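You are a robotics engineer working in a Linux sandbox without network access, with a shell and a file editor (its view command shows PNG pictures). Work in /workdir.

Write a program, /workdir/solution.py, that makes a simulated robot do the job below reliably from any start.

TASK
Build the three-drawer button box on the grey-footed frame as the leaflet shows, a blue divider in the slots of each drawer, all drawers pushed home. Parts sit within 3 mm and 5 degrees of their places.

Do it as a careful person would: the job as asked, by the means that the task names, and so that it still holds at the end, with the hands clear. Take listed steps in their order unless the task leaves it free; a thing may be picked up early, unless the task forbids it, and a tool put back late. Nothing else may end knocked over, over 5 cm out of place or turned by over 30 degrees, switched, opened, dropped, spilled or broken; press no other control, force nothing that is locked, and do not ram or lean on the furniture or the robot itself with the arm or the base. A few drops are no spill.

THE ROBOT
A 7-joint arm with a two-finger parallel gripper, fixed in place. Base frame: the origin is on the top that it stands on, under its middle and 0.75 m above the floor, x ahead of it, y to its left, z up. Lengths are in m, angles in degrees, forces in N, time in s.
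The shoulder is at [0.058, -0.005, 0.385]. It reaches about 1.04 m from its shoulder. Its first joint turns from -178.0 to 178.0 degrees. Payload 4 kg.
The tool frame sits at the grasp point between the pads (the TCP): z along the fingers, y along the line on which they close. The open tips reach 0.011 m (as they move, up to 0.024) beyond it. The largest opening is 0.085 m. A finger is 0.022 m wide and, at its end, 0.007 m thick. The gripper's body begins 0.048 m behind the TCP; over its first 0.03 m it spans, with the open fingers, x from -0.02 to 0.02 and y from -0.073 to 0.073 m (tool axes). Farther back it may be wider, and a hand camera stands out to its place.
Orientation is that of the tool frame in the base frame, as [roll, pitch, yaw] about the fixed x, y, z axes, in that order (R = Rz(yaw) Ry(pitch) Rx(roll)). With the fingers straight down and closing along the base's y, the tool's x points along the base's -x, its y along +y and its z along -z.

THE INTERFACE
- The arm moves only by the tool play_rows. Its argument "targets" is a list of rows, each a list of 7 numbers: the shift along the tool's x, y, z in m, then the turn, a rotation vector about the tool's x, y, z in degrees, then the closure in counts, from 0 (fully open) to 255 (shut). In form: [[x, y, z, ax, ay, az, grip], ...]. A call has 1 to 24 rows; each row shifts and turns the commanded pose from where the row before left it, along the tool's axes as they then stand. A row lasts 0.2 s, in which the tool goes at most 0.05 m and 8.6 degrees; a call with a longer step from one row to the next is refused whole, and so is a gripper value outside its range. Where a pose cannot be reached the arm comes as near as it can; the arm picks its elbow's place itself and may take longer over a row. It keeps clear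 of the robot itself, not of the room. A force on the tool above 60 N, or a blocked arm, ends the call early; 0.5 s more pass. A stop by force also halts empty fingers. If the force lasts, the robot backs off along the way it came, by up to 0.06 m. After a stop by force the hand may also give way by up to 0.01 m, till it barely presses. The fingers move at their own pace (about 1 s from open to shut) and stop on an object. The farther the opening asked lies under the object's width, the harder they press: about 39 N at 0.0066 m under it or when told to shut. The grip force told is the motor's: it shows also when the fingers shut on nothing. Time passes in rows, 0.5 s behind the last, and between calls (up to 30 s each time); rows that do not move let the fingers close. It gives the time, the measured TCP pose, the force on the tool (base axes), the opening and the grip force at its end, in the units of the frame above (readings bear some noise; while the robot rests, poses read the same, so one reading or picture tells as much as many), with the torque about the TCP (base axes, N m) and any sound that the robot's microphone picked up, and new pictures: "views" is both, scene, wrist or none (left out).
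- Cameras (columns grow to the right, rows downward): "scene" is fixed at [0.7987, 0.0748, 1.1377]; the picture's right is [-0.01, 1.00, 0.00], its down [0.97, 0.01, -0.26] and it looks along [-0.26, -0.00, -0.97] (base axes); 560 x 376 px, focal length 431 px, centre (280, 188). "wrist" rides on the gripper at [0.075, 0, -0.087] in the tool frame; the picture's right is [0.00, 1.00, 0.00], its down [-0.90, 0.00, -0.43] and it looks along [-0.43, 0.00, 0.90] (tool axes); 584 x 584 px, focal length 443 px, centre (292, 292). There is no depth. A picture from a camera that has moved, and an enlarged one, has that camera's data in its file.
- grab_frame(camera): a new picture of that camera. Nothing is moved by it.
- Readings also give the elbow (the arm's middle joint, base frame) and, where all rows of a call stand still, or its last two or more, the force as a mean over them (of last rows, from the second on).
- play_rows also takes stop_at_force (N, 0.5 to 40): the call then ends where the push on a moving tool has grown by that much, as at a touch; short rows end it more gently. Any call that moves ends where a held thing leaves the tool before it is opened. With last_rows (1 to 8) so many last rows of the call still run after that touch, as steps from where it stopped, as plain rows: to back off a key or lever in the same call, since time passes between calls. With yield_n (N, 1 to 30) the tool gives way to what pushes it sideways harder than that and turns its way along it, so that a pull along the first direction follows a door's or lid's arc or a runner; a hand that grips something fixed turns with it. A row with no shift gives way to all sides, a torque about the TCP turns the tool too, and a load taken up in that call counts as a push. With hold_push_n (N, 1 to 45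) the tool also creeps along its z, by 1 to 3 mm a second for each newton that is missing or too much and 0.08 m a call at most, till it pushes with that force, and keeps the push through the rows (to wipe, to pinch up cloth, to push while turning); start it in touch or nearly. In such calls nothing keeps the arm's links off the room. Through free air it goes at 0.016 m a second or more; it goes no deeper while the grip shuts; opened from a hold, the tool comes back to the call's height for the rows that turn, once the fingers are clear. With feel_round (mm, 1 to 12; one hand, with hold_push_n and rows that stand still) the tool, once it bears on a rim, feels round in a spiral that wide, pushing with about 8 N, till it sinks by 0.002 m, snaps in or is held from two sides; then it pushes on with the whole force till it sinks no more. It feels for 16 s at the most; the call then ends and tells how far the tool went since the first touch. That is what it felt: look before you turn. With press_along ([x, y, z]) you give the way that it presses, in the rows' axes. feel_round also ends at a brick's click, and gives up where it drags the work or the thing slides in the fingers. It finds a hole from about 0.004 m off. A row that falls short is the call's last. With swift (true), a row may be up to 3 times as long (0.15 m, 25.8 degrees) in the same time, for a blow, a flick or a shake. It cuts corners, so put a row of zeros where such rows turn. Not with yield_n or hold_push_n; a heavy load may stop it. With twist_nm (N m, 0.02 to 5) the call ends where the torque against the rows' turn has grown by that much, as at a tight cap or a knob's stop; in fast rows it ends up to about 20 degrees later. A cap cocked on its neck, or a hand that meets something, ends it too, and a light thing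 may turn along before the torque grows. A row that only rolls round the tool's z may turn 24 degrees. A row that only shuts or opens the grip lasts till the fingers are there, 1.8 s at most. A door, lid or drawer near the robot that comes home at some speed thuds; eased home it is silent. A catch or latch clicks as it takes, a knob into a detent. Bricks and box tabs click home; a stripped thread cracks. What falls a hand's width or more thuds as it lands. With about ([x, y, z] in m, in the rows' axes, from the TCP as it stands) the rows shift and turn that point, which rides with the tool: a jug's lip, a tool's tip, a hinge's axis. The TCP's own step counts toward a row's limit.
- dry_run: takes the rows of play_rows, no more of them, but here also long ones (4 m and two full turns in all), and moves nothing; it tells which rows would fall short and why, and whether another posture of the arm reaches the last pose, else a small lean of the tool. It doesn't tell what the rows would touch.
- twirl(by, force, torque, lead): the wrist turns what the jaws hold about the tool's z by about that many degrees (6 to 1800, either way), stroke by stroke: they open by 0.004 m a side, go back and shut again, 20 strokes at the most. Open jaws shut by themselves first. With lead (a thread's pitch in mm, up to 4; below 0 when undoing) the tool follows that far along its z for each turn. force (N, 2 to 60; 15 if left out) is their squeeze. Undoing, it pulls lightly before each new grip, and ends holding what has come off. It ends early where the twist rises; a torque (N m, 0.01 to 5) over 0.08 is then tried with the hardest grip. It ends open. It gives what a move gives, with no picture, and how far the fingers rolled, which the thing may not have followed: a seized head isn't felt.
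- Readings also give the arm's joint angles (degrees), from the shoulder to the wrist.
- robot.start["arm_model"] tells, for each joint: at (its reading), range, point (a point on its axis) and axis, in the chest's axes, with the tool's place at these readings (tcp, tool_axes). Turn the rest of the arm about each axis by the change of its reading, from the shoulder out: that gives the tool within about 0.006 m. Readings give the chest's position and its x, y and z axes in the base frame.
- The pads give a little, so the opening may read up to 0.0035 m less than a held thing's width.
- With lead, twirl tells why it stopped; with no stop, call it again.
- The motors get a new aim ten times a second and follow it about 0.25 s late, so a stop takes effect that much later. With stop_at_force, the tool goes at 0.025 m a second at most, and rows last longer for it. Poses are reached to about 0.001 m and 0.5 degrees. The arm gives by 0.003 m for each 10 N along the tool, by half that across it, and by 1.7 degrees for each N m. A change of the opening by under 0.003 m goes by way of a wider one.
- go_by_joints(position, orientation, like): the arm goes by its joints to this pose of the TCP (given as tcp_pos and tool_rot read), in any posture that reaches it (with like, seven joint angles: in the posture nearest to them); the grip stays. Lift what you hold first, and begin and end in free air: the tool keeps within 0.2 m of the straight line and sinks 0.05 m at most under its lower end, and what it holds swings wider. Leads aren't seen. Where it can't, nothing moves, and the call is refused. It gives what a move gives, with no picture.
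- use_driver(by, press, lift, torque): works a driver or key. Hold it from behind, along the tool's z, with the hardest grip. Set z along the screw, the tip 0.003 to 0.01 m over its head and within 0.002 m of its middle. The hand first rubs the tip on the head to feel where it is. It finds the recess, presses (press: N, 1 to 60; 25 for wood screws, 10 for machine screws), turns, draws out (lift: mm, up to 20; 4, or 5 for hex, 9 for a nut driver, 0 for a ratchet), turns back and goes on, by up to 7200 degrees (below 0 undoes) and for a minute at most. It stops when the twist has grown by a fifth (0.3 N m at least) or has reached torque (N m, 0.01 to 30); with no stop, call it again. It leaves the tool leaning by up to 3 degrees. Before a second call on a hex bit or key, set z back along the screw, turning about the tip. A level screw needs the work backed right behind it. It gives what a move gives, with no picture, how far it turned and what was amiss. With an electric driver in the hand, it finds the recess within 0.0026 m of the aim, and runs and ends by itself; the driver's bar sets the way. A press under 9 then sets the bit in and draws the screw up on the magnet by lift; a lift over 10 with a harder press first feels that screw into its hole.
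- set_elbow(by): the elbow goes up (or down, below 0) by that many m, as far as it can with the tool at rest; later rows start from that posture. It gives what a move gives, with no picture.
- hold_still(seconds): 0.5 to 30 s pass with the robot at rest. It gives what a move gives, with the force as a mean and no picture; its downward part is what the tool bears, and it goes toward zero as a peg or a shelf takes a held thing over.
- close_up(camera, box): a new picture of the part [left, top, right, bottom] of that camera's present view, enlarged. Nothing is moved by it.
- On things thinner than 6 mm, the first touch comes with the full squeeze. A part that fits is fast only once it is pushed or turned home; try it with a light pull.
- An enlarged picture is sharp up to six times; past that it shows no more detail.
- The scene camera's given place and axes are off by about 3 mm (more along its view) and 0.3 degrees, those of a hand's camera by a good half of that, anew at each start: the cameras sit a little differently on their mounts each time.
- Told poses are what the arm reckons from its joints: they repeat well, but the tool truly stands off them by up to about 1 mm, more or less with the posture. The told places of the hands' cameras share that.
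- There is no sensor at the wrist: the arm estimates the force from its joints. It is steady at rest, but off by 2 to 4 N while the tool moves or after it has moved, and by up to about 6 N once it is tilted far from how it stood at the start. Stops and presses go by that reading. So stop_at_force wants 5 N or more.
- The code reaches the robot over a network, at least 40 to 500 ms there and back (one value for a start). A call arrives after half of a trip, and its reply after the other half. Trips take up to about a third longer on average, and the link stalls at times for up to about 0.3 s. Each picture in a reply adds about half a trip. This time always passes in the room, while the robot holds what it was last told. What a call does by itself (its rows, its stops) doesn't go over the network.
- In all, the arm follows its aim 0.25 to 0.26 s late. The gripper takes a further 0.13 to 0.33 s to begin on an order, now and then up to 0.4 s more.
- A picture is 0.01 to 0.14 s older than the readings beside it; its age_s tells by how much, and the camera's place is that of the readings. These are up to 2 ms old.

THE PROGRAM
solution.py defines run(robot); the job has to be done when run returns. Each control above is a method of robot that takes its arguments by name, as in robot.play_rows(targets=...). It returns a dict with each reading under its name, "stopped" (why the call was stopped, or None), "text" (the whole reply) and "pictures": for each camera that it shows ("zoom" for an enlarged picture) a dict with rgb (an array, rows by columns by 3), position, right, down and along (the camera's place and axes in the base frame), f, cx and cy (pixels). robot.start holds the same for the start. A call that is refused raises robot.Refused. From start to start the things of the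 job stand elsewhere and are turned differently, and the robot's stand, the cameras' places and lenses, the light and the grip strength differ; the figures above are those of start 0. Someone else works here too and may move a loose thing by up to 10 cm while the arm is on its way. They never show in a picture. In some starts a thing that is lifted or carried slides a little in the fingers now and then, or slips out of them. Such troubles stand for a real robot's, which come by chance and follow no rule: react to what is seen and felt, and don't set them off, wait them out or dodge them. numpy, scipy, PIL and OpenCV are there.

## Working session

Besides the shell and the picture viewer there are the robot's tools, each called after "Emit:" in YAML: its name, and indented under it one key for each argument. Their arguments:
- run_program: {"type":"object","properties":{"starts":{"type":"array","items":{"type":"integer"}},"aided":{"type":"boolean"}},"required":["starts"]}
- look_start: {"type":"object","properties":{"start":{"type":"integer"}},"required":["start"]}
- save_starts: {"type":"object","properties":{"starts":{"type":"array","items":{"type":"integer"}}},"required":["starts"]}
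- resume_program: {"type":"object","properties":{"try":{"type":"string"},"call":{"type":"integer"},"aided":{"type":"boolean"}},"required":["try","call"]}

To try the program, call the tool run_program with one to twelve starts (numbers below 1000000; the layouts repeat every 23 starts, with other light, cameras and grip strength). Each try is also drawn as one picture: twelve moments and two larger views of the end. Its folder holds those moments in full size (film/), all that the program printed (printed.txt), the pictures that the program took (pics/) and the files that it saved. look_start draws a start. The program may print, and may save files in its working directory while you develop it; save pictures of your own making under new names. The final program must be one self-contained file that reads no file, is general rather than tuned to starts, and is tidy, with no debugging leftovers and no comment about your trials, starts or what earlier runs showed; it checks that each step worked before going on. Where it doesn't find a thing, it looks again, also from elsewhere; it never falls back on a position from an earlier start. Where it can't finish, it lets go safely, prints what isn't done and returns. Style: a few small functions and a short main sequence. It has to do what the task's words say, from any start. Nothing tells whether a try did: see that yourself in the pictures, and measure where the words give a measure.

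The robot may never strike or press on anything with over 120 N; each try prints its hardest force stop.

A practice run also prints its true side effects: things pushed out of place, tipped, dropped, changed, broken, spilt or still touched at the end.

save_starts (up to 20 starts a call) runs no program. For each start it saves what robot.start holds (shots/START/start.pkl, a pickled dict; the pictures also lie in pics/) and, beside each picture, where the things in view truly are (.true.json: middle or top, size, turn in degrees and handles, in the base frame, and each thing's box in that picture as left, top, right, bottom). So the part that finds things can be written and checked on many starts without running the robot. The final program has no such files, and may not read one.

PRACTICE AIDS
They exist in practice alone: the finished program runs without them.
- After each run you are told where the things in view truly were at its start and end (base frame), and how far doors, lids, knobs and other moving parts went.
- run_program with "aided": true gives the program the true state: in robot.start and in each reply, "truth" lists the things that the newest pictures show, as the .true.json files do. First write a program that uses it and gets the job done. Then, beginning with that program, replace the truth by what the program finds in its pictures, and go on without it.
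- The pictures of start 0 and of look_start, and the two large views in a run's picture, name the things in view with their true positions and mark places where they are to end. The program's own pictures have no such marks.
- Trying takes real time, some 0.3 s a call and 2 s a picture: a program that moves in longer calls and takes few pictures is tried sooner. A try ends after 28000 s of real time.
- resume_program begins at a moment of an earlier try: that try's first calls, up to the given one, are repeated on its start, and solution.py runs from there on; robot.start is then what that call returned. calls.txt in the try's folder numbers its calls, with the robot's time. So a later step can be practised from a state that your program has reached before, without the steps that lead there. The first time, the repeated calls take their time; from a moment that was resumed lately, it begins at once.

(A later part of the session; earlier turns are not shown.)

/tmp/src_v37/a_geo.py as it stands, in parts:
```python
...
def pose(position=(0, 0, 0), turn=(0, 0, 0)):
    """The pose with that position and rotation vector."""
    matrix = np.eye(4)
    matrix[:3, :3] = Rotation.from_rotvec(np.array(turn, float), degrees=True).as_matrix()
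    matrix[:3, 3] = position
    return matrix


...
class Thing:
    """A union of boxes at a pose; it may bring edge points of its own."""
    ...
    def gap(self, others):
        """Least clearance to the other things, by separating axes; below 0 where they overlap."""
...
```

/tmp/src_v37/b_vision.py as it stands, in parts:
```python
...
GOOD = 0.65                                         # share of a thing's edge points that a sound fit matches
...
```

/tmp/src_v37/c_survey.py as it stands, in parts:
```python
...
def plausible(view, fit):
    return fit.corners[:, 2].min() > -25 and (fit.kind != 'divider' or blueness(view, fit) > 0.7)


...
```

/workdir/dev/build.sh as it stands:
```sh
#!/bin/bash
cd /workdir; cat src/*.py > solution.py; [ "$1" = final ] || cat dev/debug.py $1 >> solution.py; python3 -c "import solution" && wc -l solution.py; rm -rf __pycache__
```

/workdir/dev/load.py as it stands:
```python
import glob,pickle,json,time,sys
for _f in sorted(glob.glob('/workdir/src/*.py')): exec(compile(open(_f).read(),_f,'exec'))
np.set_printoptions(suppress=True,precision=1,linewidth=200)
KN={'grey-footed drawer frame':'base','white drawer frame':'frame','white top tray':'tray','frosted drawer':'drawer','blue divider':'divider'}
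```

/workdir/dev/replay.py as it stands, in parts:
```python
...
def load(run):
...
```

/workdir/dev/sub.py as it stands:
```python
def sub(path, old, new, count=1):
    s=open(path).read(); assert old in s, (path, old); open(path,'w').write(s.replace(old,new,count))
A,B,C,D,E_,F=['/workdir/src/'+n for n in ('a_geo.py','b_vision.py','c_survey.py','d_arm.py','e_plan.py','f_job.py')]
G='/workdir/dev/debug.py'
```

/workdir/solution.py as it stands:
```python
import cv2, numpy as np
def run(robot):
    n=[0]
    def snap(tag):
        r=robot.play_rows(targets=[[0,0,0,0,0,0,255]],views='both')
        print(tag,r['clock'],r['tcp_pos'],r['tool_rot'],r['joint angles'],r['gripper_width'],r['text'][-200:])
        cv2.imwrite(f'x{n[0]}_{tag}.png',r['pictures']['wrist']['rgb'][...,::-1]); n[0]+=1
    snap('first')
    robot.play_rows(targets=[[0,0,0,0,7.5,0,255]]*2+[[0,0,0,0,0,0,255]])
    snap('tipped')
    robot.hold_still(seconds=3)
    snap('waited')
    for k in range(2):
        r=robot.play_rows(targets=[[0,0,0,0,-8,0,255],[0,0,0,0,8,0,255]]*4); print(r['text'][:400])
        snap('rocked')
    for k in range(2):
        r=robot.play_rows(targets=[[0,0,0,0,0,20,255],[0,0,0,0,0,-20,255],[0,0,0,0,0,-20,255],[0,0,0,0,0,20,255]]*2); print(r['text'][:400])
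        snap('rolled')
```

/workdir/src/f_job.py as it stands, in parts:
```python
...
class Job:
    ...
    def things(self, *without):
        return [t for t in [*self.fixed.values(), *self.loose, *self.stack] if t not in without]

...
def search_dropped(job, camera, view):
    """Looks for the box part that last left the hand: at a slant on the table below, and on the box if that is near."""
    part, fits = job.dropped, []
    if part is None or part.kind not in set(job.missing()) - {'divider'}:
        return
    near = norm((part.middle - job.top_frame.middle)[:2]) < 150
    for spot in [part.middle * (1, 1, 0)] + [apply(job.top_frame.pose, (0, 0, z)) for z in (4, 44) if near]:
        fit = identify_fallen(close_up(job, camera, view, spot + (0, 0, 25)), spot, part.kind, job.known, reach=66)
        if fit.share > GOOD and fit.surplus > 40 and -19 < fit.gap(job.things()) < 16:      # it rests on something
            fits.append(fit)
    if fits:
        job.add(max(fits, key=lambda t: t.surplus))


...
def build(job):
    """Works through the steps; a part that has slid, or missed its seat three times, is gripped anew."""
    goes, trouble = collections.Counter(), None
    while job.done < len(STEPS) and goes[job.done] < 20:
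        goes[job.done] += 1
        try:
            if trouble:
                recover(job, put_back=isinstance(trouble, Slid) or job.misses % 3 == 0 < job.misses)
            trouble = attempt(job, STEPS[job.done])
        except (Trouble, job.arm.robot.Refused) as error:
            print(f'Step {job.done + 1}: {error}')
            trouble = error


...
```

```bash
cd /workdir; python3 - <<'E'
exec(open('/workdir/dev/sub.py').read())
sub(F, '''        if fit.share > GOOD and fit.surplus > 40 and -19 < fit.gap(job.things()) < 16:      # it rests on something''',
'''        if fit.share > GOOD and fit.surplus > 40 and plausible(view, fit) and fit.gap(job.stack) > -12:''')
sub(F, '''        except (Trouble, job.arm.robot.Refused) as error:''', '''        except (Trouble, job.arm.robot.Refused, ValueError) as error:       # the last: a picture shows nothing to fit''')
E
cat dev/tp1.py | head -40; python3 - <<'E'
exec(open('/workdir/dev/load.py').read())
st=Thing('stand',pose()); w=[]
for s in range(23):
    tr=json.load(open(glob.glob(f'/workdir/shots/{s}/**/*scene*.true.json',recursive=True)[0]))
    items=tr if isinstance(tr,list) else tr.get('things',tr)
    if s==0: print(items[0])
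    for t in items:
        k=KN.get(t['name'])
        if k and k!='divider':
            m=np.array(t['middle'])*1000
            w.append((round(Thing(k,pose((m[0],m[1],0),(0,0,t.get('turn',t.get('turned',0))))).gap([st])),s,k))
print(sorted(w)[:6])
E
```

```text
exec(open('dev/load.py').read())
class Rb: pass
def mkjob(s):
    d=pickle.load(open(f'shots/{s}/start.pkl','rb')); rb=Rb(); rb.start=d
    job=Job(rb); p=d['pictures']['scene']
    w=pose(1000*np.asarray(p['position'])); w[:3,:3]=Rotation.from_matrix(np.array([p['right'],p['down'],p['along']]).T).as_matrix()
    v=View(p,w); job.fixed['leaflet']=find_leaflet(v).grown(8); job.wood=table_maps(v,0)[0]
    for t in json.load(open(f'shots/{s}/pics/000_scene.true.json'))['things']:
        k=KN.get(t['name'])
        if not k: continue
        P=pose((t['centre'][0]*1000,t['centre'][1]*1000,0),(0,0,t['yaw']))@pose({'base':(0,-2,8),'drawer':(0,9,0),'divider':(0,0,6)}.get(k,(0,0,0)))
        if k=='base': job.stack=[Thing(k,P)]; job.box_seen=True
        else: job.loose.append(Thing(k,P))
    dv=[t for t in job.loose if t.kind=='divider']
    job.fixed['rack']=Thing('rack',raised(dv[1].pose,-6))
    job.fixed['corner']=room_corner(job.fixed['leaflet'],job.fixed['rack'],job.wood)
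    return job
def lean(g): return round(np.degrees(np.arcsin(g[2,0])))
def desc(p):
    g=p.grasp; roll=g.roll; l=lean(g.closed)
    return f'{p.cost:.1f}'+(f' L{l}' if l else '')+(f' R{roll:.0f}' if roll>1 else '')+(f' p{p.target.pull}' if 0<p.target.pull<30 else '')
def sim(job):
    out=[]
    for kind in STEPS:
        p=direct_plan(job,kind); pre=''
        if p.cost==np.inf:
            q=detour_plan(job,kind)
            if q.cost<np.inf:
                pre=f'[move {q.part.kind} {desc(q)} to {q.target.seat[:2,3]}] '; q.part.pose=q.target.seat; p=direct_plan(job,kind)
        if p.cost==np.inf: p=Plan(0,[t for t in job.loose if t.kind==kind][0],None,targets_for(job,kind)[0]); out.append(f'{kind[:3]} ***NONE***')
        else: out.append(f'{pre}{kind[:3]} {desc(p)}')
        cell=norm((GRID-p.part.middle)[...,:2],axis=2)<100; job.wood=np.where(cell,1,job.wood).astype(np.float32)
        job.forget(p.part); p.part.pose=goal_of(p.target); job.stack.append(p.part)
    return out
if __name__=='__main__':
    t0=time.time(); print({k:len(grasps(k)) for k in WALLS},time.time()-t0)
    for s in map(int,sys.argv[1:]):
        job=mkjob(s); t0=time.time()
        print(s,' | '.join(sim(job)),f'{time.time()-t0:.1f}s')
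{'name': 'grey-footed drawer frame', 'centre': [0.453, 0.131, 0.033], 'size': [0.148, 0.124, 0.066], 'yaw': -33.0, 'tilt': 0, 'foot_top_z': [0.0, 0.066], 'box': [268, 134, 336, 207]}Traceback (most recent call last):
  File "<stdin>", line 10, in <module>
KeyError: 'middle'
```

```bash
cd /workdir; python3 - <<'E'
exec(open('/workdir/dev/load.py').read())
st=Thing('stand',pose()); w=[]
for s in range(23):
    for t in json.load(open(f'shots/{s}/pics/000_scene.true.json'))['things']:
        k=KN.get(t['name'])
        if k and k!='divider':
            m=np.array(t['centre'])*1000
            w.append((round(Thing(k,pose((m[0],m[1],0),(0,0,t['yaw']))).gap([st])),s,k))
print(sorted(w)[:6])
E
echo '{"run":"036_start3","state":109}' > dev/resume.json; dev/build.sh dev/xr.py
```

```text
[(-7, 13, 'tray'), (-3, 18, 'frame'), (2, 12, 'frame'), (3, 1, 'tray'), (4, 5, 'frame'), (20, 7, 'tray')]
1661 solution.py
```

Emit:
resume_program:
  try: "036_start3"
  call: 109

```text
start 3: the program ran to its end; ended at 1473 s after 529 calls; force stops 0; side effects: none; picture: runs/039_start3/film.png
truly, at the start (base frame, m): grey-footed drawer frame middle [0.428, 0.248, 0.033], turned 158.0 degrees; white drawer frame middle [0.298, 0.115, 0.029], turned 35.0 degrees; white drawer frame middle [0.484, 0.016, 0.029], turned 16.0 degrees; white top tray middle [0.29, -0.166, 0.013], turned 97.0 degrees; frosted drawer middle [0.565, 0.429, 0.022], turned 55.0 degrees; blue divider middle [0.677, 0.462, 0.025], turned 45.0 degrees; frosted drawer middle [0.702, 0.293, 0.022], turned -145.0 degrees; blue divider middle [0.705, 0.49, 0.025], turned 45.0 degrees; frosted drawer middle [0.629, 0.143, 0.022], turned 58.0 degrees; blue divider middle [0.733,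 0.518, 0.025], turned 45.0 degrees; leaflet middle [0.404, 0.594, 0.133], turned 39.0 degrees
truly, at the end (base frame, m): grey-footed drawer frame middle [0.428, 0.244, 0.033], turned 162.0 degrees; white drawer frame middle [0.428, 0.245, 0.137], turned 162.0 degrees; white drawer frame middle [0.428, 0.246, 0.087], turned 162.0 degrees; white top tray middle [0.29, -0.166, 0.013], turned 97.0 degrees; blue divider middle [0.729, 0.468, 0.02], turned -44.0 degrees; frosted drawer middle [0.431, 0.255, 0.134], turned 162.0 degrees; frosted drawer middle [0.432, 0.255, 0.084], turned 162.0 degrees; leaflet middle [0.404, 0.594, 0.133], turned 39.0 degrees
be taken as things lie
[1407.2 c502]    v97 sight divider share 0.92 n 96 d [-13.7  -4.2   0.8] [0.08, -0.08, -0.02] [712.5 487.   24.6] yaw 125.25 tilt -54.81,0.33
[1407.2 c502]    v97 free divider share 0.98 surplus 53 mid [723.3 472.3  19.8] up [-1.0, 0.01, -0.06]
[1407.2 c502]    v97 fallen divider share 0.97 surplus 55 blue 0.97 mid [723.5 472.4  20.5] low 19.0 up [-1.0, -0.0, -0.0]
[1407.2 c502] drag [723.5 472.4  20.5] up [-1. -0. -0.] along 36
[1415.0 c504]    elbow [50.7, 68.0, 15.4, 65.8, 23.9, 22.1, -63.7]
[1420.6 c507]    STOP stopped in row 7: the force on the tool changed by as much a [0.9, -0.6, 1.8] [0.6875, 0.4524, 0.046] [57.5, 74.6, 24.7, 63.4, 25.0, 20.6, -77.5]
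[1420.6 c507]    ease 39 left [ -0.1  -0.8 -18.9] [-0.2 -0.3  0. ] F [0.9, -0.6, 1.8]
[1423.5 c508] attempt 7 divider
[1423.5 c508] survey {'divider': 1}
[1428.0 c510]    elbow [62.6, 48.1, 18.8, 95.9, 56.1, 20.8, -103.2]
[1430.6 c513]    v99 identify divider share 0.29 surplus -25 blue 0.00 n 217 [732.  451.8   6.2] yaw 127.11 tilt 0.03,-0.02
[1430.6 c513]    v99 free divider share 0.93 surplus 106 mid [713.8 466.6  20.8] up [-1.0, -0.01, 0.0]
[1430.6 c513]    v99 fallen divider share 0.92 surplus 105 blue 0.98 mid [713.9 466.7  20.4] low 18.7 up [-1.0, -0.0, 0.0]
[1430.6 c513] fetch divider [702.5 481.9  20.4] yaw -134.25 tilt -57.30,-0.23 at [-22.6  -7.   19. ] down [ 0.4  0.3 -0.9] roll 0 w 38 dip 0 cost 37.6 joints [  62.7   48.2   19.    95.9   56.1   20.7 -103.3] DETOUR to [714.4 480.1  23.2] yaw 41.61 tilt -57.29,0.42
[1444.9 c515]    elbow [21.4, 47.0, -18.7, 85.2, 38.6, 21.1, -32.6]
[1448.6 c517]    elbow [23.4, 47.7, -11.4, 80.3, 11.7, 23.3, -1.4]
[1451.4 c519]    v100 sight divider share 0.97 n 219 d [ 0.6 -0.2 -0.1] [-0.05, 0.07, 0.02] [702.3 481.8  19.8] yaw -152.47 tilt -57.30,-0.21
[1451.4 c519]    v100 free divider share 0.94 surplus 102 mid [713.7 467.   18.4] up [-1.0, 0.01, -0.06]
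[1451.4 c519]    v100 fallen divider share 0.97 surplus 113 blue 0.97 mid [713.7 466.7  19.6] low 18.1 up [-1.0, -0.0, -0.0]
[1451.4 c519]    fetch error divider 1.1 [ 0.8 -0.1 -0.1] [-0.   0.1  0.2]
[1459.3 c522]    ease 35 left [-1.4 -0.6 -2.4] [-0.3 -0.2 -0. ] F [0.1, -1.1, 1.0]
[1464.5 c525] set_down w 38.1
[1470.0 c527]    ease 46 left [ 0.6 -0.6 -0. ] [0.  0.  0.1] F [1.0, 1.3, 0.4]
[1470.0 c527] let_go [714.4 480.1  23.2] yaw 41.61 tilt -57.29,0.42 joints [ 26.9  75.1 -14.6  53.2  13.1  22.9   7.4] ideal [32.8 74.6  0.  52.   0.  23.3 12.2]
[1473.2 c529] END real 1047 done 7
```

```bash
cd /workdir; grep -v "identify\|free \|elbow\|in_hand\|refresh" runs/039_start3/printed.txt | cut -c1-230 | head -150
```

```text
[   0.0 c0] recover put_back False w 18.0
[ 258.1 c1] attempt 1 divider
[ 258.1 c1] survey {'divider': 1}
[ 263.0 c5]    v2 search_inside divider share 0.17 n 177 d [ 9.3 -3.2  0.1] [0.02, 0.02, 4.32] [422.2 255.3  14.6] yaw 166.70 tilt 0.43,0.06
No divider can be taken as things lie
[ 263.0 c5] tip_out drawer [433.  257.9  32.9]
[ 263.0 c5] fetch drawer [430.1 249.4  11.4] yaw 162.38 tilt 0.44,0.07 at [-24.1 -56.5  50.7] down [ 0.7 -0.2 -0.7] roll 0 w 3 dip 0 cost 13.2 joints [ 42.3  24.    5.  110.   -0.1  43.   35.4]
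[ 271.3 c7]    TEXT ['the forearm leant on something, up to 46 N']
[ 273.7 c9]    STOP stopped in row 2: the arm was blocked (forearm on something  [1.5, -0.2, 0.8] [0.4588, 0.2483, 0.1191] [92.9, 63.0, 50.8, 122.8, 70.4, 0.3, 24.8]
[ 273.7 c9]    TEXT ['the forearm leant on something, up to 78 N']
Step 1: stopped in row 2: the arm was blocked (forearm on something outside); the commanded pose is now the measured one
[ 273.7 c9] recover put_back False w 18.0
[ 275.0 c10]    TEXT ['the forearm leant on something, up to 51 N']
[ 275.0 c10] attempt 0 drawer
[ 275.0 c10] survey {'divider': 1}
[ 277.3 c11]    TEXT ['the forearm leant on something, up to 10 N']
[ 282.8 c16]    v5 search_inside divider share 0.45 n 174 d [ 0.  -1.8 -0. ] [-0.03, -0.01, -0.13] [430.6 251.1  14.4] yaw 162.25 tilt 0.45,0.04
No drawer can be taken as things lie
[ 282.8 c16] tip_out drawer [433.  257.9  32.9]
[ 282.8 c16] fetch drawer [430.1 249.4  11.4] yaw 162.38 tilt 0.44,0.07 at [ 24.1 -56.5  50.7] down [-0.7  0.2 -0.7] roll 0 w 3 dip 0 cost 13.6 joints [ 74.6  30.5  22.4 120.2  63.9  35.   49.8]
[ 297.4 c22]    v6 sight drawer share 0.78 n 357 d [ 0.4 -0.8  0.2] [-0.33, 0.11, -0.23] [429.9 250.3  11.7] yaw 162.15 tilt 0.34,-0.25
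[ 297.4 c22]    v6 fallen drawer share 0.77 surplus 103 blue 0.11 mid [432.8 258.6  33.2] low 11.0 up [0.01, -0.01, 1.0]
[ 297.4 c22]    fetch error drawer 1.2 [ 0.4 -0.8  0.2] [-0.3  0.1 -0.2]
[ 302.5 c24]    ease 31 left [-0.5  0.4 -0.3] [-0.1 -0.3 -0. ] F [-0.9, -0.5, 1.5]
[ 305.3 c26]    v7 fetch drawer share 0.90 n 123 d [0. 0. 0.] [-0.19, -0.0, -0.11] [430.2 250.1  11.9] yaw 162.33 tilt 0.23,-0.22
[ 305.3 c26]    v7 fetch drawer share 0.82 n 141 d [-0.1 -0.   0.3] [-0.03, 0.12, 0.05] [430.  250.1  11.9] yaw 162.32 tilt 0.11,-0.17
solution.py:1599: UserWarning: Gimbal lock detected. Setting third angle to zero since it is not possible to uniquely determine all angles.
  _S['job'] = job; _p(name, show(job, *a, **k)); return f(job, *a, **k)
[ 330.6 c37] REFUSED go_by_joints it found no way there; nothing moved
[ 338.8 c39]    TEXT ['heard: thud']
[ 360.8 c48] insert drawer pull 30 misses 0 w 2.7 joints [44.7 64.9 -0.1 27.3  0.2 87.7  0.2]
[ 367.3 c51]    v8 sight base share 0.95 n 87 d [ 1.5 -1.5 -1.2] [-0.1, 0.22, 0.17] [428.3 249.3   6.2] yaw 161.53 tilt 0.25,-0.04
[ 388.9 c59]    ease 61 left [-0.2  0.1 -2.5] [ 0.4 -0.1 -0.1] F [-2.7, 1.1, 2.4]
[ 390.0 c60]    insert error drawer 2.1 [-0.4  1.   1.6] [0.1 0.1 0.1]
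[ 390.0 c60] let_go [428.8 249.2  11.8] yaw 161.65 tilt 0.11,0.08 joints [ 21.8  73.2  -2.5  62.4 -25.5  81.8 -29.5] ideal [ 23.4  73.5   0.   61.4   0.   82.  -41.7]
[ 396.9 c64]    v11 sight drawer share 0.85 n 286 d [ 0.   0.1 -0.1] [-0.34, 0.02, -0.31] [428.7 249.1  11.7] yaw 161.34 tilt 0.10,-0.25
[ 396.9 c64]    in_place error drawer 4.2 [-3.1 -1.9  1.4] [-0.2  0.2 -0.1]
[ 402.0 c67]    v12 sight drawer share 0.96 n 273 d [-0.1 -0.4 -0. ] [-0.05, 0.2, 0.23] [428.9 249.5  11.7] yaw 161.57 tilt -0.10,-0.31
[ 402.0 c67]    in_place error drawer 3.1 [-1.9 -1.3  1.4] [-0.2  0.4  0.1]
Step 1: the drawer is not in its place
[ 402.0 c67] recover put_back False w 18.0
[ 403.9 c68] attempt 0 drawer
[ 403.9 c68] survey {'divider': 1}
[ 408.8 c72]    v14 fallen divider share 0.73 surplus -17 blue 0.00 mid [172.4 500.  -14.4] low -59.4 up [-0.08, -0.53, 0.84]
[ 412.8 c74]    v16 fallen divider share 0.95 surplus 71 blue 0.95 mid [613.9 365.    7. ] low 5.4 up [-1.0, -0.0, 0.0]
[ 412.8 c74] fetch drawer [428.9 249.5  11.7] yaw 161.57 tilt -0.10,-0.31 at [ 37.  -56.5  44. ] down [ 0.  0. -1.] roll 0 w 3 dip 0 cost 3.1 joints [ 17.7  50.4  -2.9  71.1 -23.9  96.2 -33.2]
[ 421.1 c77]    v17 sight drawer share 0.92 n 293 d [-0.2  0.2 -0.3] [0.12, -0.32, 0.18] [429.  249.2  11.4] yaw 161.76 tilt 0.22,-0.19
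[ 421.1 c77]    fetch error drawer 0.8 [-0.2  0.2 -0.3] [ 0.1 -0.3  0.2]
[ 427.4 c80]    ease 41 left [-0.4  0.  -0.7] [-0.1  0.2 -0.1] F [1.0, -1.1, 1.5]
[ 430.0 c82]    v18 fetch drawer share 0.92 n 139 d [ 0.   0.1 -0. ] [-0.32, 0.0, -0.27] [429.1 249.   11.7] yaw 161.97 tilt 0.22,0.12
[ 430.0 c82]    v18 fetch drawer share 0.91 n 140 d [ 0.3 -0.2  0.1] [-0.07, -0.0, 0.19] [429.1 249.   11.7] yaw 161.77 tilt 0.23,0.19
[ 432.0 c83] insert drawer pull 30 misses 1 w 2.7 joints [ 46.6  49.2   8.3 102.  -13.8  29.8 -47.4]
[ 438.1 c86]    v19 sight base share 0.93 n 151 d [-2.3 -1.   0.4] [-0.05, 0.3, 0.37] [428.8 248.1   6.8] yaw 161.87 tilt 0.01,-0.11
[ 458.8 c94]    ease 61 left [ 0.1  0.4 -1.7] [-0.   0.  -0.1] F [0.1, 0.5, 1.5]
[ 459.9 c95]    insert error drawer 2.0 [-0.2  1.3  1. ] [ 0.3 -0.   0.1]
[ 459.9 c95] let_go [428.9 247.7  11.8] yaw 162.02 tilt 0.03,0.19 joints [ 46.6  51.6   7.9 101.9 -13.7  27.6 -47.8] ideal [ 41.9  51.9   0.  100.7   0.   27.6 -60.2]
[ 466.9 c99]    v22 sight drawer share 0.88 n 314 d [ 0.1 -0.3 -0.3] [-0.21, -0.25, -0.09] [429.  248.   11.5] yaw 161.93 tilt 0.28,-0.01
[ 466.9 c99]    in_place error drawer 0.5 [-0.2 -0.3  0.3] [-0. -0.  0.]
[ 466.9 c99] attempt 1 divider
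[ 466.9 c99] fetch divider [706.1 489.6   6. ] yaw 44.63 tilt 0.00,0.00 at [ 0.  0. 48.] down [ 0.2  0.2 -0.9] roll 20 w 3 dip 0 cost 17.5 joints [ 39.3  42.7   8.9 105.  -11.2  33.3 -41.6]
[ 474.9 c102]    v23 sight divider share 0.91 n 175 d [-0.1  2.5 -0.9] [0.1, -0.14, 0.66] [704.3 491.3   5.1] yaw 45.29 tilt 0.14,0.10
[ 474.9 c102]    fetch error divider 2.8 [-0.1  2.5 -0.9] [ 0.1 -0.1  0.7]
[ 481.3 c105]    ease 30 left [-0.1  0.1  0.2] [ 0.   0.3 -0. ] F [-1.9, -1.4, 0.8]
[ 484.5 c107] insert divider pull 0 misses 0 w 4.1 joints [ 40.   77.9  15.7  35.9 -23.4  49.7 -71. ]
[ 495.5 c112]    v24 sight base share 0.93 n 214 d [-0.1  0.1  0.4] [0.09, -0.13, -0.06] [428.4 246.8   7.3] yaw 161.89 tilt 0.18,-0.01
[ 512.4 c120]    ease 47 left [-0.8  0.1 -1. ] [-0.1  0.2  0.1] F [0.2, 0.4, 4.9]
[ 513.5 c121]    insert error divider 1.1 [-0.8  0.7  0. ] [0.1 0.  0. ]
[ 513.5 c121] let_go [429.6 246.8  14.4] yaw 161.93 tilt 0.16,0.19 joints [ 32.5  49.8  -3.5 105.4  10.   26.8  28.1] ideal [ 35.3  49.9   0.  104.6   0.   27.   36.6]
[ 520.2 c125]    v27 sight divider share 0.96 n 120 d [-0.5  0.6 -1.4] [0.03, -0.06, -0.1] [429.8 246.1  13.1] yaw 161.83 tilt 0.22,0.22
[ 520.2 c125]    in_place error divider 0.4 [-0.3  0.3 -0.1] [-0. -0.  0.]
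[ 520.2 c125] attempt 2 frame
[ 520.2 c125] fetch frame [482.5  17.7   0. ] yaw 15.72 tilt 0.00,0.00 at [58.  0. 40.] down [-0. -0. -1.] roll 0 w 3 dip 0 cost 1.1 joints [ 37.   39.9  -4.5 110.7   8.7  31.6  23.9]
[ 534.1 c131]    v28 sight frame share 0.95 n 337 d [ 0.7 -1.3 -0.7] [0.06, 0.31, 0.46] [483.6  16.6  -0.7] yaw 16.18 tilt -0.31,0.06
[ 534.1 c131]    fetch error frame 2.5 [ 0.7 -1.3 -0.7] [0.1 0.3 0.5]
[ 540.3 c133]    ease 52 left [-0.5 -0.8 -0.5] [-0.2  0.   0.2] F [2.4, -2.9, 1.2]
[ 542.9 c135]    v29 fetch frame share 0.92 n 130 d [ 0.  0. -0.] [0.18, 0.0, -0.12] [484.6  16.6  -0.9] yaw 16.52 tilt 0.08,0.06
[ 542.9 c135]    v29 fetch frame share 0.89 n 131 d [0.3 0.  0. ] [-0.13, -0.11, 0.03] [484.5  16.3  -0.8] yaw 16.49 tilt -0.05,0.18
[ 544.9 c136] insert frame pull 0 misses 0 w 4.1 joints [  8.1  51.7   6.7  99.8 -10.9  29.1 -68. ]
[ 558.0 c142]    v30 sight base share 0.89 n 204 d [0.  1.  0.1] [0.11, 0.6, 0.05] [428.1 245.9   7.5] yaw 161.94 tilt -0.42,0.10
[ 568.9 c148]    ease 14 left [-0.8  0.2 -1.2] [-0.2  0.3 -0. ] F [-0.3, -0.9, 5.4]
[ 570.0 c149]    insert error frame 1.5 [-0.5  0.1 -0.3] [ 0.3 -0.5  0. ]
[ 570.0 c149] let_go [428.2 245.9  57.1] yaw 161.95 tilt 0.06,0.38 joints [ 35.1  42.9  -7.4 113.8  13.5  24.3  19. ] ideal [ 40.7  42.7   0.  113.1   0.   24.2  31.2]
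[ 577.7 c153]    v33 sight frame share 0.93 n 355 d [ 0.7 -0.3  0.3] [-0.32, -0.23, 0.06] [427.6 246.3  57.5] yaw 162.00 tilt 0.28,0.06
[ 577.7 c153]    in_place error frame 0.5 [ 0.  -0.1 -0. ] [-0.  -0.2  0.1]
[ 577.7 c153] attempt 3 drawer
[ 577.7 c153] fetch drawer [618.8 146.8  -2.1] yaw 57.79 tilt -0.28,0.06 at [-37.  -56.5  44. ] down [-0. -0. -1.] roll 0 w 3 dip 0 cost 2.1 joints [ 26.1  33.4 -12.5 104.9  10.7  42.9  27.5]
[ 585.3 c156]    v34 sight drawer share 0.85 n 374 d [ 1.8 -0.6  1.5] [-0.15, -0.19, -0.12] [620.3 148.   -0.6] yaw 57.67 tilt -0.09,-0.08
[ 585.3 c156]    v34 fallen drawer share 0.83 surplus 129 blue 0.00 mid [627.9 143.3  21. ] low -0.7 up [-0.0, -0.0, 1.0]
[ 585.3 c156]    fetch error drawer 2.6 [ 1.8 -0.6  1.5] [-0.1 -0.2 -0.1]
[ 592.8 c159]    ease 41 left [ 0.3 -0.1 -0.4] [-0.1  0.2 -0.2] F [1.5, -1.5, 1.6]
[ 595.5 c161]    v35 fetch drawer share 0.78 n 146 d [-0.   0.1 -0. ] [0.32, -0.0, -0.05] [620.5 149.4   0.3] yaw 57.55 tilt 0.31,0.32
[ 595.5 c161]    v35 fetch drawer share 0.93 n 158 d [-0.8 -0.   0.6] [0.04, -0.12, 0.1] [620.  148.7  -0.4] yaw 57.44 tilt 0.19,0.36
[ 597.5 c162] insert drawer pull 30 misses 0 w 2.7 joints [ 4.  61.3 -8.6 72.7 10.4 46.7 42.3]
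[ 608.3 c167]    v36 sight frame share 0.88 n 131 d [-0.5  0.6  0.1] [0.08, -0.31, -0.12] [428.1 245.5  57.6] yaw 161.93 tilt 0.07,0.15
[ 629.4 c175]    ease 66 left [-0.5 -0.9 -0.5] [ 0.2 -0.  -0.1] F [2.8, 3.5, 2.7]
[ 630.5 c176]    insert error drawer 0.7 [-0.1 -0.3 -0.3] [ 0.1 -0.  -0.1]
[ 630.5 c176] let_go [428.6 246.7  61.3] yaw 161.82 tilt 0.09,0.29 joints [ 26.1  49.7 -13.3  93.   15.9  39.  114.6] ideal [ 34.7  49.    0.   92.4   0.   38.4 127.2]
[ 637.8 c180]    v39 sight drawer share 0.92 n 484 d [0.  0.2 0.2] [-0.1, -0.22, 0.1] [428.5 246.5  61.4] yaw 161.92 tilt 0.32,0.19
[ 637.8 c180]    in_place error drawer 0.3 [-0.1 -0.  -0.1] [-0.  -0.1 -0. ]
[ 637.8 c180] attempt 4 divider
[ 637.8 c180] fetch divider [734.4 517.7   6. ] yaw 44.63 tilt 0.00,0.00 at [ 0.  0. 53.] down [ 0.3  0.3 -0.9] roll 28 w 3 dip 0 cost 22.9 joints [ 19.8  36.3 -16.3  97.9  12.8  47.4 120.2]
[ 646.0 c183]    v40 sight divider share 0.98 n 157 d [-0.4  1.9 -1.3] [-0.08, 0.15, 0.49] [732.7 518.7   4.7] yaw 45.11 tilt -0.16,-0.08
[ 646.0 c183]    fetch error divider 2.6 [-0.4  1.9 -1.3] [-0.1  0.2  0.5]
[ 650.9 c185]    ease 30 left [-0.6 -0.  -0.3] [-0.3 -0.1 -0.1] F [1.2, 0.3, 1.4]
[ 655.3 c187] insert divider pull 0 misses 0 w 2.7 joints [ 33.   78.2 -11.2  35.6   8.1  39.5  97.3]
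[ 664.7 c191]    v41 sight frame share 0.94 n 212 d [ 0.4 -0.4 -0.1] [-0.11, -0.18, -0.15] [427.8 246.1  57.4] yaw 161.83 tilt 0.25,0.04
[ 681.6 c199]    ease 47 left [-0.7  0.4 -1.1] [ 0.3 -0.1  0.3] F [1.4, 0.4, 3.3]
[ 682.7 c200]    insert error divider 1.6 [ 1.1 -0.1  0.9] [-0.2 -0.3  0.1]
[ 682.7 c200] let_go [429.3 246.5  65.2] yaw -18.03 tilt 0.08,-0.30 joints [ 37.5  42.    6.5 106.7  -9.3  32.2  47.3] ideal [ 33.6  42.4   0.  105.7   0.   32.3  38.3]
[ 689.4 c204]    v44 sight divider share 0.97 n 123 d [-0.3 -0.8 -2. ] [0.01, 0.02, -0.06] [428.8 245.8  63.2] yaw -18.10 tilt 0.07,-0.29
[ 689.4 c204]    in_place error divider 0.3 [-0.  -0.2 -0.1] [-0.  -0.1  0.1]
[ 689.4 c204] attempt 5 frame
[ 689.4 c204] fetch frame [296.7 115.2  -0.9] yaw 34.91 tilt -0.28,0.10 at [ 58.  -18.6  42. ] down [-0.2  0.2 -1. ] roll 0 w 3 dip 0 cost 3.1 joints [ 43.9  32.    7.8 110.5  -7.6  38.4  40.6]
[ 702.1 c210]    v45 sight frame share 0.86 n 416 d [1.  0.4 0.4] [-0.03, -0.05, -0.15] [297.3 116.1  -0.5] yaw 34.76 tilt -0.23,0.07
[ 702.1 c210]    fetch error frame 1.3 [1.  0.4 0.4] [-0.  -0.1 -0.2]
[ 708.1 c212]    ease 54 left [-0.1 -0.3 -0.3] [ 0.3 -0.1 -0.1] F [1.4, -0.8, -0.9]
[ 710.9 c214]    v46 fetch frame share 0.95 n 135 d [0. 0. 0.] [0.65, -0.0, -0.09] [297.8 116.4  -0.7] yaw 34.74 tilt 0.17,0.07
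[ 710.9 c214]    v46 fetch frame share 0.99 n 135 d [-0.  -0.   0.1] [0.03, -0.12, -0.01] [297.7 116.5  -0.8] yaw 34.74 tilt 0.20,0.19
[ 712.9 c215] insert frame pull 0 misses 0 w 4.1 joints [ 19.   47.2  10.6 125.5 -57.5  25.5 -10.6]
[ 723.7 c220]    v47 sight frame share 0.94 n 183 d [-0.1  0.4  0.1] [-0.1, 0.04, 0.11] [427.8 245.7  57.5] yaw 161.95 tilt 0.21,-0.06
[ 736.0 c227]    ease 14 left [ 0.   0.  -1.1] [ 0.1 -0.1  0.1] F [1.3, -0.1, 4.3]
[ 737.1 c228]    insert error frame 0.4 [-0.1 -0.1  0.2] [-0.1  0.1  0.1]
[ 737.1 c228] let_go [427.7 245.3 107.7] yaw 161.92 tilt 0.12,-0.11 joints [48.  43.5  3.  96.3  5.9 53.4 22.3] ideal [46.5 44.   0.  95.2  0.  54.  25.5]
[ 744.4 c232]    v50 sight frame share 0.91 n 385 d [ 0.2 -0.2 -0.3] [0.11, -0.16, 0.06] [427.6 245.5 107.4] yaw 161.98 tilt 0.28,0.00
[ 744.4 c232]    in_place error frame 0.6 [ 0.1 -0.3 -0.1] [ 0.  -0.   0.2]
[ 744.4 c232] attempt 6 drawer
[ 744.4 c232] fetch drawer [770.7 292.2  -0.3] yaw -145.90 tilt 0.05,0.11 at [-27.  -56.5  52.3] down [ 0.4  0.3 -0.9] roll 0 w 3 dip 0 cost 6.8 joints [43.6 37.   4.2 86.2  5.9 69.3 29.3]
[ 752.3 c235]    v51 sight drawer share 0.96 n 346 d [-0.2  0.5 -0.4] [-0.07, 0.08, 0.12] [771.2 291.9  -0.7] yaw -145.79 tilt -0.02,0.04
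[ 752.3 c235]    fetch error drawer 0.9 [-0.2  0.5 -0.4] [-0.1  0.1  0.1]
[ 760.3 c238]    ease 30 left [-0.5 -0.3 -0.1] [0.  0.1 0.4] F [1.7, -1.6, -2.0]
[ 763.1 c240]    v52 fetch drawer share 0.92 n 145 d [-0.   0.2 -0. ] [0.46, -0.0, 0.27] [771.6 292.2  -0.7] yaw -145.36 tilt -0.02,-0.28
[ 763.1 c240]    v52 fetch drawer share 0.96 n 144 d [-0.2 -0.  -0.1] [0.05, 0.02, -0.14] [771.6 292.1  -0.7] yaw -145.21 tilt -0.05,-0.26
[ 765.1 c241] insert drawer pull 30 misses 0 w 2.7 joints [ 25.9  68.4   2.2  61.2 -17.5  21.6  23.7]
[ 779.6 c248]    v53 sight frame share 0.96 n 208 d [-0.6 -0.3  0.2] [0.27, -0.08, -0.07] [428.3 245.6 107.7] yaw 161.91 tilt 0.33,0.25
[ 800.7 c256]    ease 64 left [ 1.1 -0.9 -1.2] [-0.3 -0.2  0.1] F [2.4, 3.3, 1.9]
[ 801.8 c257]    insert error drawer 1.4 [ 1.1  0.3 -0.1] [-0.2  0.2  0. ]
[ 801.8 c257] let_go [427.5 246.6 111.6] yaw 161.94 tilt 0.15,0.08 joints [  63.6   41.4   17.3  109.3   40.6   26.  -105.4] ideal [ 52.2  41.1   0.  107.9   0.   20.7 -70.2]
[ 808.5 c261]    v56 sight drawer share 0.93 n 335 d [-0.6 -0.1 -0.5] [-0.05, 0.11, -0.0] [428.2 246.6 111.1] yaw 161.94 tilt 0.04,0.03
[ 808.5 c261]    in_place error drawer 0.6 [ 0.4  0.  -0.2] [-0.   0.   0.1]
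[ 808.5 c261] attempt 7 divider
[ 808.5 c261] fetch divider [603.3 349.3   7. ] yaw -20.80 tilt -57.30,-0.02 at [-22.3 -18.6  19. ] down [-0.2  0.1 -1. ] roll 0 w 38 dip 0 cost 25.6 joints [  70.5   32.3   20.4  120.3   42.9   26.3 -110.1] DETOUR to [716.1 480.9
[ 832.8 c270]    v57 sight divider share 0.95 n 202 d [4.3 2.7 0.1] [-0.55, -0.0, 0.12] [601.2 350.9   2.7] yaw 141.63 tilt -57.30,0.10
[ 832.8 c270]    v57 fallen divider share 0.95 surplus 101 blue 0.97 mid [611.6 366.7   2.7] low 1.1 up [-1.0, 0.0, 0.0]
[ 832.8 c270]    fetch error divider 5.4 [4.3 2.7 0.1] [-0.6  0.   0.1]
[ 840.3 c273]    ease 34 left [-0.6  0.  -1.5] [-0.1  0.   0. ] F [-0.1, 0.1, 3.7]
[ 845.3 c276] set_down w 38.1
[ 855.9 c280]    ease 46 left [-0.3  0.6 -1.7] [-0.   0.2  0.2] F [0.2, -0.3, 2.8]
[ 855.9 c280] let_go [716.1 480.9  22.3] yaw 75.77 tilt -57.29,0.39 joints [32.6 83.4 -3.5 23.7 -0.1 58.1 12.9] ideal [33.6 84.8  0.  20.2  0.  60.1 11.9]
[ 857.6 c281] attempt 7 divider
[ 857.6 c281] fetch divider [716.1 480.9  22.3] yaw 75.77 tilt -57.29,0.39 at [ -0.  -39.   55.3] down [-0.1  0.8 -0.6] roll 0 w 3 dip 16 cost 17.6 joints [32.6 83.6 -3.5 23.7 -0.1 57.9 13. ] DETOUR to [572. 140.   0.] yaw 0.00 ti
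```

View /workdir/runs/039_start3/film.png

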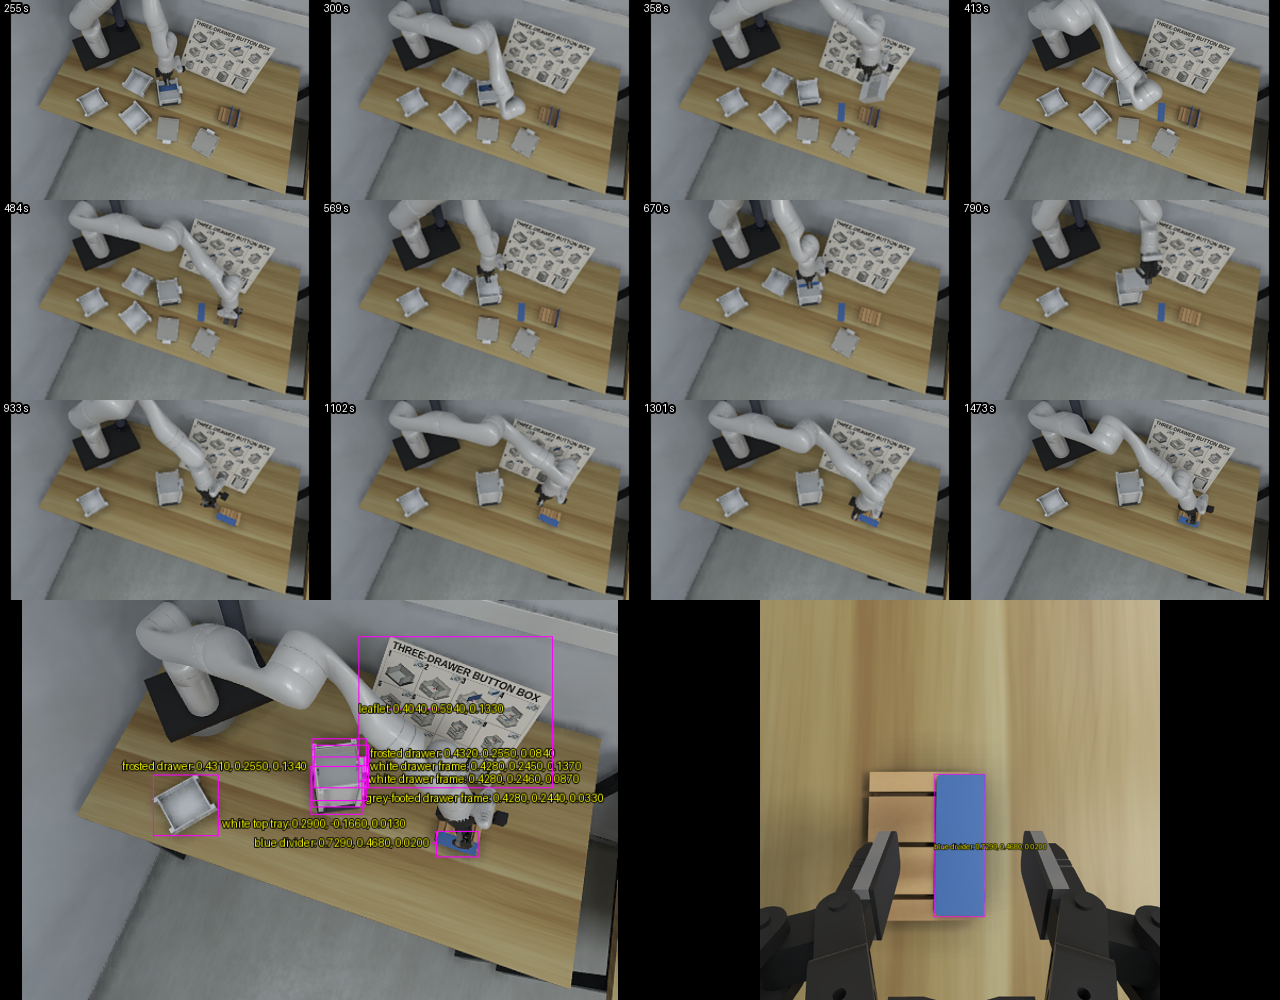

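```bash
cd /workdir; grep -v "identify\|free \|elbow\|in_hand\|refresh" runs/039_start3/printed.txt | cut -c1-250 | sed -n 150,235p
```

```text
[ 857.6 c281] fetch divider [716.1 480.9  22.3] yaw 75.77 tilt -57.29,0.39 at [ -0.  -39.   55.3] down [-0.1  0.8 -0.6] roll 0 w 3 dip 16 cost 17.6 joints [32.6 83.6 -3.5 23.7 -0.1 57.9 13. ] DETOUR to [572. 140.   0.] yaw 0.00 tilt 0.00,0.00
[ 867.6 c285]    v58 sight divider share 0.73 n 219 d [2.7 1.4 0.5] [0.05, -0.26, 0.2] [717.5 481.5  19.7] yaw 42.43 tilt -57.29,0.60
[ 867.6 c285]    v58 fallen divider share 0.73 surplus 61 blue 0.97 mid [731.  468.1  20. ] low 18.1 up [-1.0, 0.0, 0.0]
[ 867.6 c285]    fetch error divider 2.9 [2.5 1.3 0.6] [-0.2 -0.5 -0.1]
[ 876.3 c288]    ease 18 left [0.  0.3 0.2] [ 0.1 -0.3 -0.2] F [0.1, 0.1, -3.7]
Step 8: the fingers did not close on the divider as they should
[ 878.0 c289] recover put_back False w 0.0
[ 881.2 c291] attempt 7 divider
[ 881.2 c291] survey {'divider': 1}
[ 886.0 c295]    v60 fallen divider share 0.87 surplus 83 blue 0.98 mid [725.4 479.1   6.2] low -1.1 up [-0.96, 0.0, -0.3]
No divider can be taken as things lie
[ 897.3 c298]    v61 sight divider share 0.91 n 101 d [-14.6  -3.8   1. ] [-0.02, -0.09, -0.07] [714.3 486.8  25.5] yaw 127.79 tilt -54.76,0.19
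[ 897.3 c298]    v61 fallen divider share 0.97 surplus 53 blue 0.97 mid [725.5 472.6  20.5] low 19.0 up [-1.0, -0.0, -0.0]
[ 897.3 c298] drag [725.5 472.6  20.5] up [-1. -0. -0.] along 38
[ 910.9 c303]    STOP stopped in row 8: the force on the tool changed by as much a [1.5, 1.1, 2.8] [0.6908, 0.452, 0.046] [57.8, 75.1, 26.0, 62.7, 21.9, 20.6, -75.3]
[ 910.9 c303]    ease 40 left [ -0.7  -1.2 -18.9] [-0.  -0.4 -0.1] F [1.5, 1.1, 2.8]
[ 913.8 c304] attempt 7 divider
[ 913.8 c304] survey {'divider': 1}
[ 920.9 c309]    v63 fallen divider share 0.94 surplus 109 blue 0.98 mid [711.3 464.1  19.4] low 17.8 up [-1.0, -0.0, 0.0]
[ 920.9 c309] fetch divider [699.4 478.9  19.4] yaw -66.13 tilt -57.30,-0.03 at [-22.6  -7.   19. ] down [ 0.4  0.3 -0.9] roll 0 w 38 dip 0 cost 23.1 joints [  64.3   48.8   22.2   96.    53.2   18.7 -101.5] DETOUR to [714.4 479.7  22.9] yaw 80.53 ti
[ 939.8 c314]    v64 sight divider share 0.97 n 219 d [-0.6  0.2  0.2] [0.0, 0.11, -0.01] [699.7 478.9  19.9] yaw -158.12 tilt -57.30,-0.04
[ 939.8 c314]    v64 fallen divider share 0.97 surplus 113 blue 0.97 mid [711.6 464.1  20. ] low 18.4 up [-1.0, -0.0, -0.0]
[ 939.8 c314]    fetch error divider 0.7 [-0.6  0.2  0.2] [ 0.   0.2 -0. ]
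[ 947.9 c317]    ease 34 left [-0.8 -0.3 -1.9] [-0.  -0.1  0.1] F [1.3, 1.2, 1.2]
[ 953.0 c320] set_down w 38.1
[ 959.1 c322]    ease 45 left [-0.1 -0.3 -0.8] [ 0.2 -0.   0.4] F [1.8, 0.0, 1.5]
[ 959.1 c322] let_go [714.4 479.7  22.9] yaw 80.53 tilt -57.29,0.34 joints [ 25.3  75.8 -18.7  52.6  20.4  24.1   3.5] ideal [32.7 74.7  0.  51.7  0.  23.8 12.7]
[ 961.6 c323] attempt 7 divider
[ 961.6 c323] fetch divider [714.4 479.7  22.9] yaw 80.53 tilt -57.29,0.34 at [ -0.  -39.   55.3] down [-0.1  0.8 -0.6] roll 0 w 3 dip 16 cost 20.3 joints [ 25.2  75.9 -18.8  52.4  20.4  24.2   3.6] DETOUR to [572. 140.   0.] yaw 0.00 tilt 0.00,0.00
[ 972.3 c327]    v65 sight divider share 0.73 n 218 d [ 3.5  2.1 -0.3] [0.61, -0.26, 0.19] [715.6 481.5  19.4] yaw 43.87 tilt -57.29,0.53
[ 972.3 c327]    v65 fallen divider share 0.73 surplus 61 blue 0.96 mid [729.1 467.7  19.8] low 18.1 up [-1.0, 0.0, 0.0]
[ 972.3 c327]    fetch error divider 3.9 [ 3.1  2.  -0.1] [ 0.4 -0.4 -0.2]
[ 981.3 c330]    ease 20 left [-0.8 -0.2 -0.6] [0.2 0.  0.2] F [-1.6, -0.3, -2.5]
Step 8: the fingers did not close on the divider as they should
[ 983.0 c331] recover put_back False w 0.0
[ 986.0 c333] attempt 7 divider
[ 986.0 c333] survey {'divider': 1}
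[ 990.9 c337]    v67 fallen divider share 0.89 surplus 83 blue 0.98 mid [723.3 477.1   7.5] low 1.1 up [-0.97, 0.01, -0.24]
No divider can be taken as things lie
[1003.5 c340]    v68 sight divider share 0.82 n 50 d [ -0.7 -10.5   0.8] [0.01, 0.0, 0.0] [704.2 484.4  12.7] yaw 126.49 tilt -55.56,0.34
[1003.5 c340]    v68 fallen divider share 0.67 surplus 20 blue 0.94 mid [721.1 470.4  18.6] low 17.0 up [-1.0, 0.0, 0.0]
[1003.5 c340] drag [721.1 470.4  18.6] up [-1.  0.  0.] along 38
[1011.2 c343]    STOP stopped in row 8: the force on the tool changed by as much a [0.5, -0.6, 1.4] [0.6952, 0.4506, 0.0468] [37.3, 74.0, 10.2, 47.8, -20.3, 39.6, 22.5]
[1011.2 c343]    ease 41 left [ -0.5  -0.6 -20.5] [ 0.1 -0.5  0.2] F [0.5, -0.6, 1.4]
[1014.1 c344] attempt 7 divider
[1014.1 c344] survey {'divider': 1}
[1019.0 c348]    v70 fallen divider share 0.87 surplus 67 blue 0.98 mid [718.8 470.1  20.2] low 18.7 up [-1.0, 0.0, 0.0]
[1019.0 c348] fetch divider [707.  485.   20.2] yaw -29.17 tilt -57.30,0.01 at [-0.  -7.  55.3] down [ 0.   0.8 -0.6] roll 0 w 3 dip 16 cost 16.0 joints [ 40.1  46.    9.3  84.1 -19.1  31.7  25.1] DETOUR to [572. 140.   0.] yaw 0.00 tilt 0.00,0.00
[1029.5 c351]    v71 sight divider share 0.70 n 199 d [0.5 0.4 0.3] [0.08, -0.25, 0.1] [707.5 485.   19.7] yaw -30.11 tilt -57.29,0.11
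[1029.5 c351]    v71 fallen divider share 0.70 surplus 50 blue 0.97 mid [719.2 470.1  19.8] low 18.1 up [-1.0, 0.0, 0.0]
[1029.5 c351]    fetch error divider 0.7 [0.5 0.4 0.3] [ 0.1 -0.2  0.1]
Step 8: the divider lies otherwise than it seemed
[1029.5 c351] recover put_back False w 0.0
[1033.3 c353] attempt 7 divider
[1033.3 c353] fetch divider [707.5 485.   19.7] yaw -30.02 tilt -57.30,0.10 at [-22.6  -7.   19. ] down [ 0.4  0.3 -0.9] roll 0 w 38 dip 0 cost 26.0 joints [  8.3  73.2 -20.4  56.3 -45.   46.8  43.6] DETOUR to [714.5 480.9  23. ] yaw 59.91 tilt -57.2
[1045.1 c356]    v72 sight divider share 0.97 n 219 d [-0.1 -0.9  0.5] [-0.09, 0.12, -0.05] [707.1 484.1  19.8] yaw -31.52 tilt -57.30,0.05
[1045.1 c356]    v72 fallen divider share 0.97 surplus 113 blue 0.97 mid [718.9 469.1  20. ] low 18.4 up [-1.0, -0.0, -0.0]
[1045.1 c356]    fetch error divider 1.2 [-0.3 -0.9  0.6] [-0.1  0.4 -0.1]
[1053.0 c359]    ease 34 left [-1.5  0.  -2.2] [ 0.1 -0.2 -0.1] F [1.4, 1.5, 3.3]
[1058.0 c362] set_down w 38.1
[1063.2 c364]    ease 46 left [-0.4 -0.8 -0.5] [0.1 0.1 0.1] F [1.4, -0.5, 0.3]
[1063.2 c364] let_go [714.5 480.9  23. ] yaw 59.91 tilt -57.29,0.33 joints [ 35.3  74.3   7.4  52.7 -29.   25.6  33.2] ideal [32.8 74.9  0.  51.   0.  24.3 12.2]
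[1064.9 c365] attempt 7 divider
[1064.9 c365] fetch divider [714.5 480.9  23. ] yaw 59.91 tilt -57.29,0.33 at [ -0.  -39.   55.3] down [-0.1  0.8 -0.6] roll 0 w 3 dip 16 cost 23.2 joints [ 35.3  74.3   7.4  52.8 -29.   25.6  33.1] DETOUR to [572. 140.   0.] yaw 0.00 tilt 0.00,0.00
[1072.9 c368]    v73 sight divider share 0.73 n 219 d [ 3.6  0.6 -1.3] [0.1, -0.17, 0.14] [714.  482.3  19.4] yaw 35.38 tilt -57.29,0.47
[1072.9 c368]    v73 fallen divider share 0.73 surplus 61 blue 0.97 mid [727.5 468.7  19.7] low 17.9 up [-1.0, 0.0, 0.0]
[1072.9 c368]    fetch error divider 3.8 [ 3.4  0.5 -1.2] [-0.  -0.3 -0.1]
[1081.8 c371]    ease 20 left [-0.3  0.1  0.2] [ 0.2  0.  -0.1] F [0.0, -2.2, -0.2]
Step 8: the fingers did not close on the divider as they should
[1083.5 c372] recover put_back False w 0.0
[1086.7 c374] attempt 7 divider
[1086.7 c374] survey {'divider': 1}
[1091.5 c378]    v75 fallen divider share 0.83 surplus 76 blue 0.98 mid [721.1 478.2   7. ] low -2.3 up [-0.92, 0.01, -0.4]
No divider can be taken as things lie
[1104.6 c381]    v76 sight divider share 0.00 n 7 d [ 2.2 -9.7  5.3] [-0.65, 0.0, -0.28] [705.2 482.8  10.4] yaw 127.95 tilt -52.48,0.30
[1104.6 c381]    v76 fallen divider share 0.65 surplus 18 blue 0.89 mid [715.9 468.5  18.5] low 17.0 up [-1.0, 0.0, -0.0]
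[1104.6 c381] drag [715.9 468.5  18.5] up [-1.  0. -0.] along 38
[1112.1 c384]    STOP stopped in row 7: the force on the tool changed by as much a [0.9, -0.6, 0.7] [0.6902, 0.4488, 0.047] [39.4, 73.6, 15.5, 49.5, -27.7, 40.0, 25.9]
[1112.1 c384]    ease 40 left [ -0.7  -0.8 -20.8] [ 0.  -0.2 -0.3] F [0.9, -0.6, 0.7]
[1115.0 c385] attempt 7 divider
[1115.0 c385] survey {'divider': 1}
[1119.8 c389]    v78 fallen divider share 0.95 surplus 74 blue 0.98 mid [720.3 473.   20.3] low 18.7 up [-1.0, 0.0, 0.0]
[1119.8 c389] fetch divider [708.6 488.   20.3] yaw -9.51 tilt -57.30,0.02 at [-22.6  -7.   19. ] down [ 0.4  0.3 -0.9] roll 0 w 38 dip 0 cost 28.9 joints [ 43.3  46.   14.6  85.2 -26.3  32.4  30.1] DETOUR to [714.6 480.1  23. ] yaw 60.33 tilt -57.30
[1134.7 c392]    v79 sight divider share 0.97 n 219 d [ 0.3 -0.1  0.7] [-0.03, 0.1, -0.03] [708.9 487.3  20. ] yaw 130.13 tilt -57.30,-0.00
[1134.7 c392]    v79 fallen divider share 0.97 surplus 113 blue 0.97 mid [720.7 472.4  19.9] low 18.3 up [-1.0, -0.0, -0.0]
[1134.7 c392]    fetch error divider 0.8 [ 0.3 -0.1  0.7] [-0.   0.1 -0.1]
```

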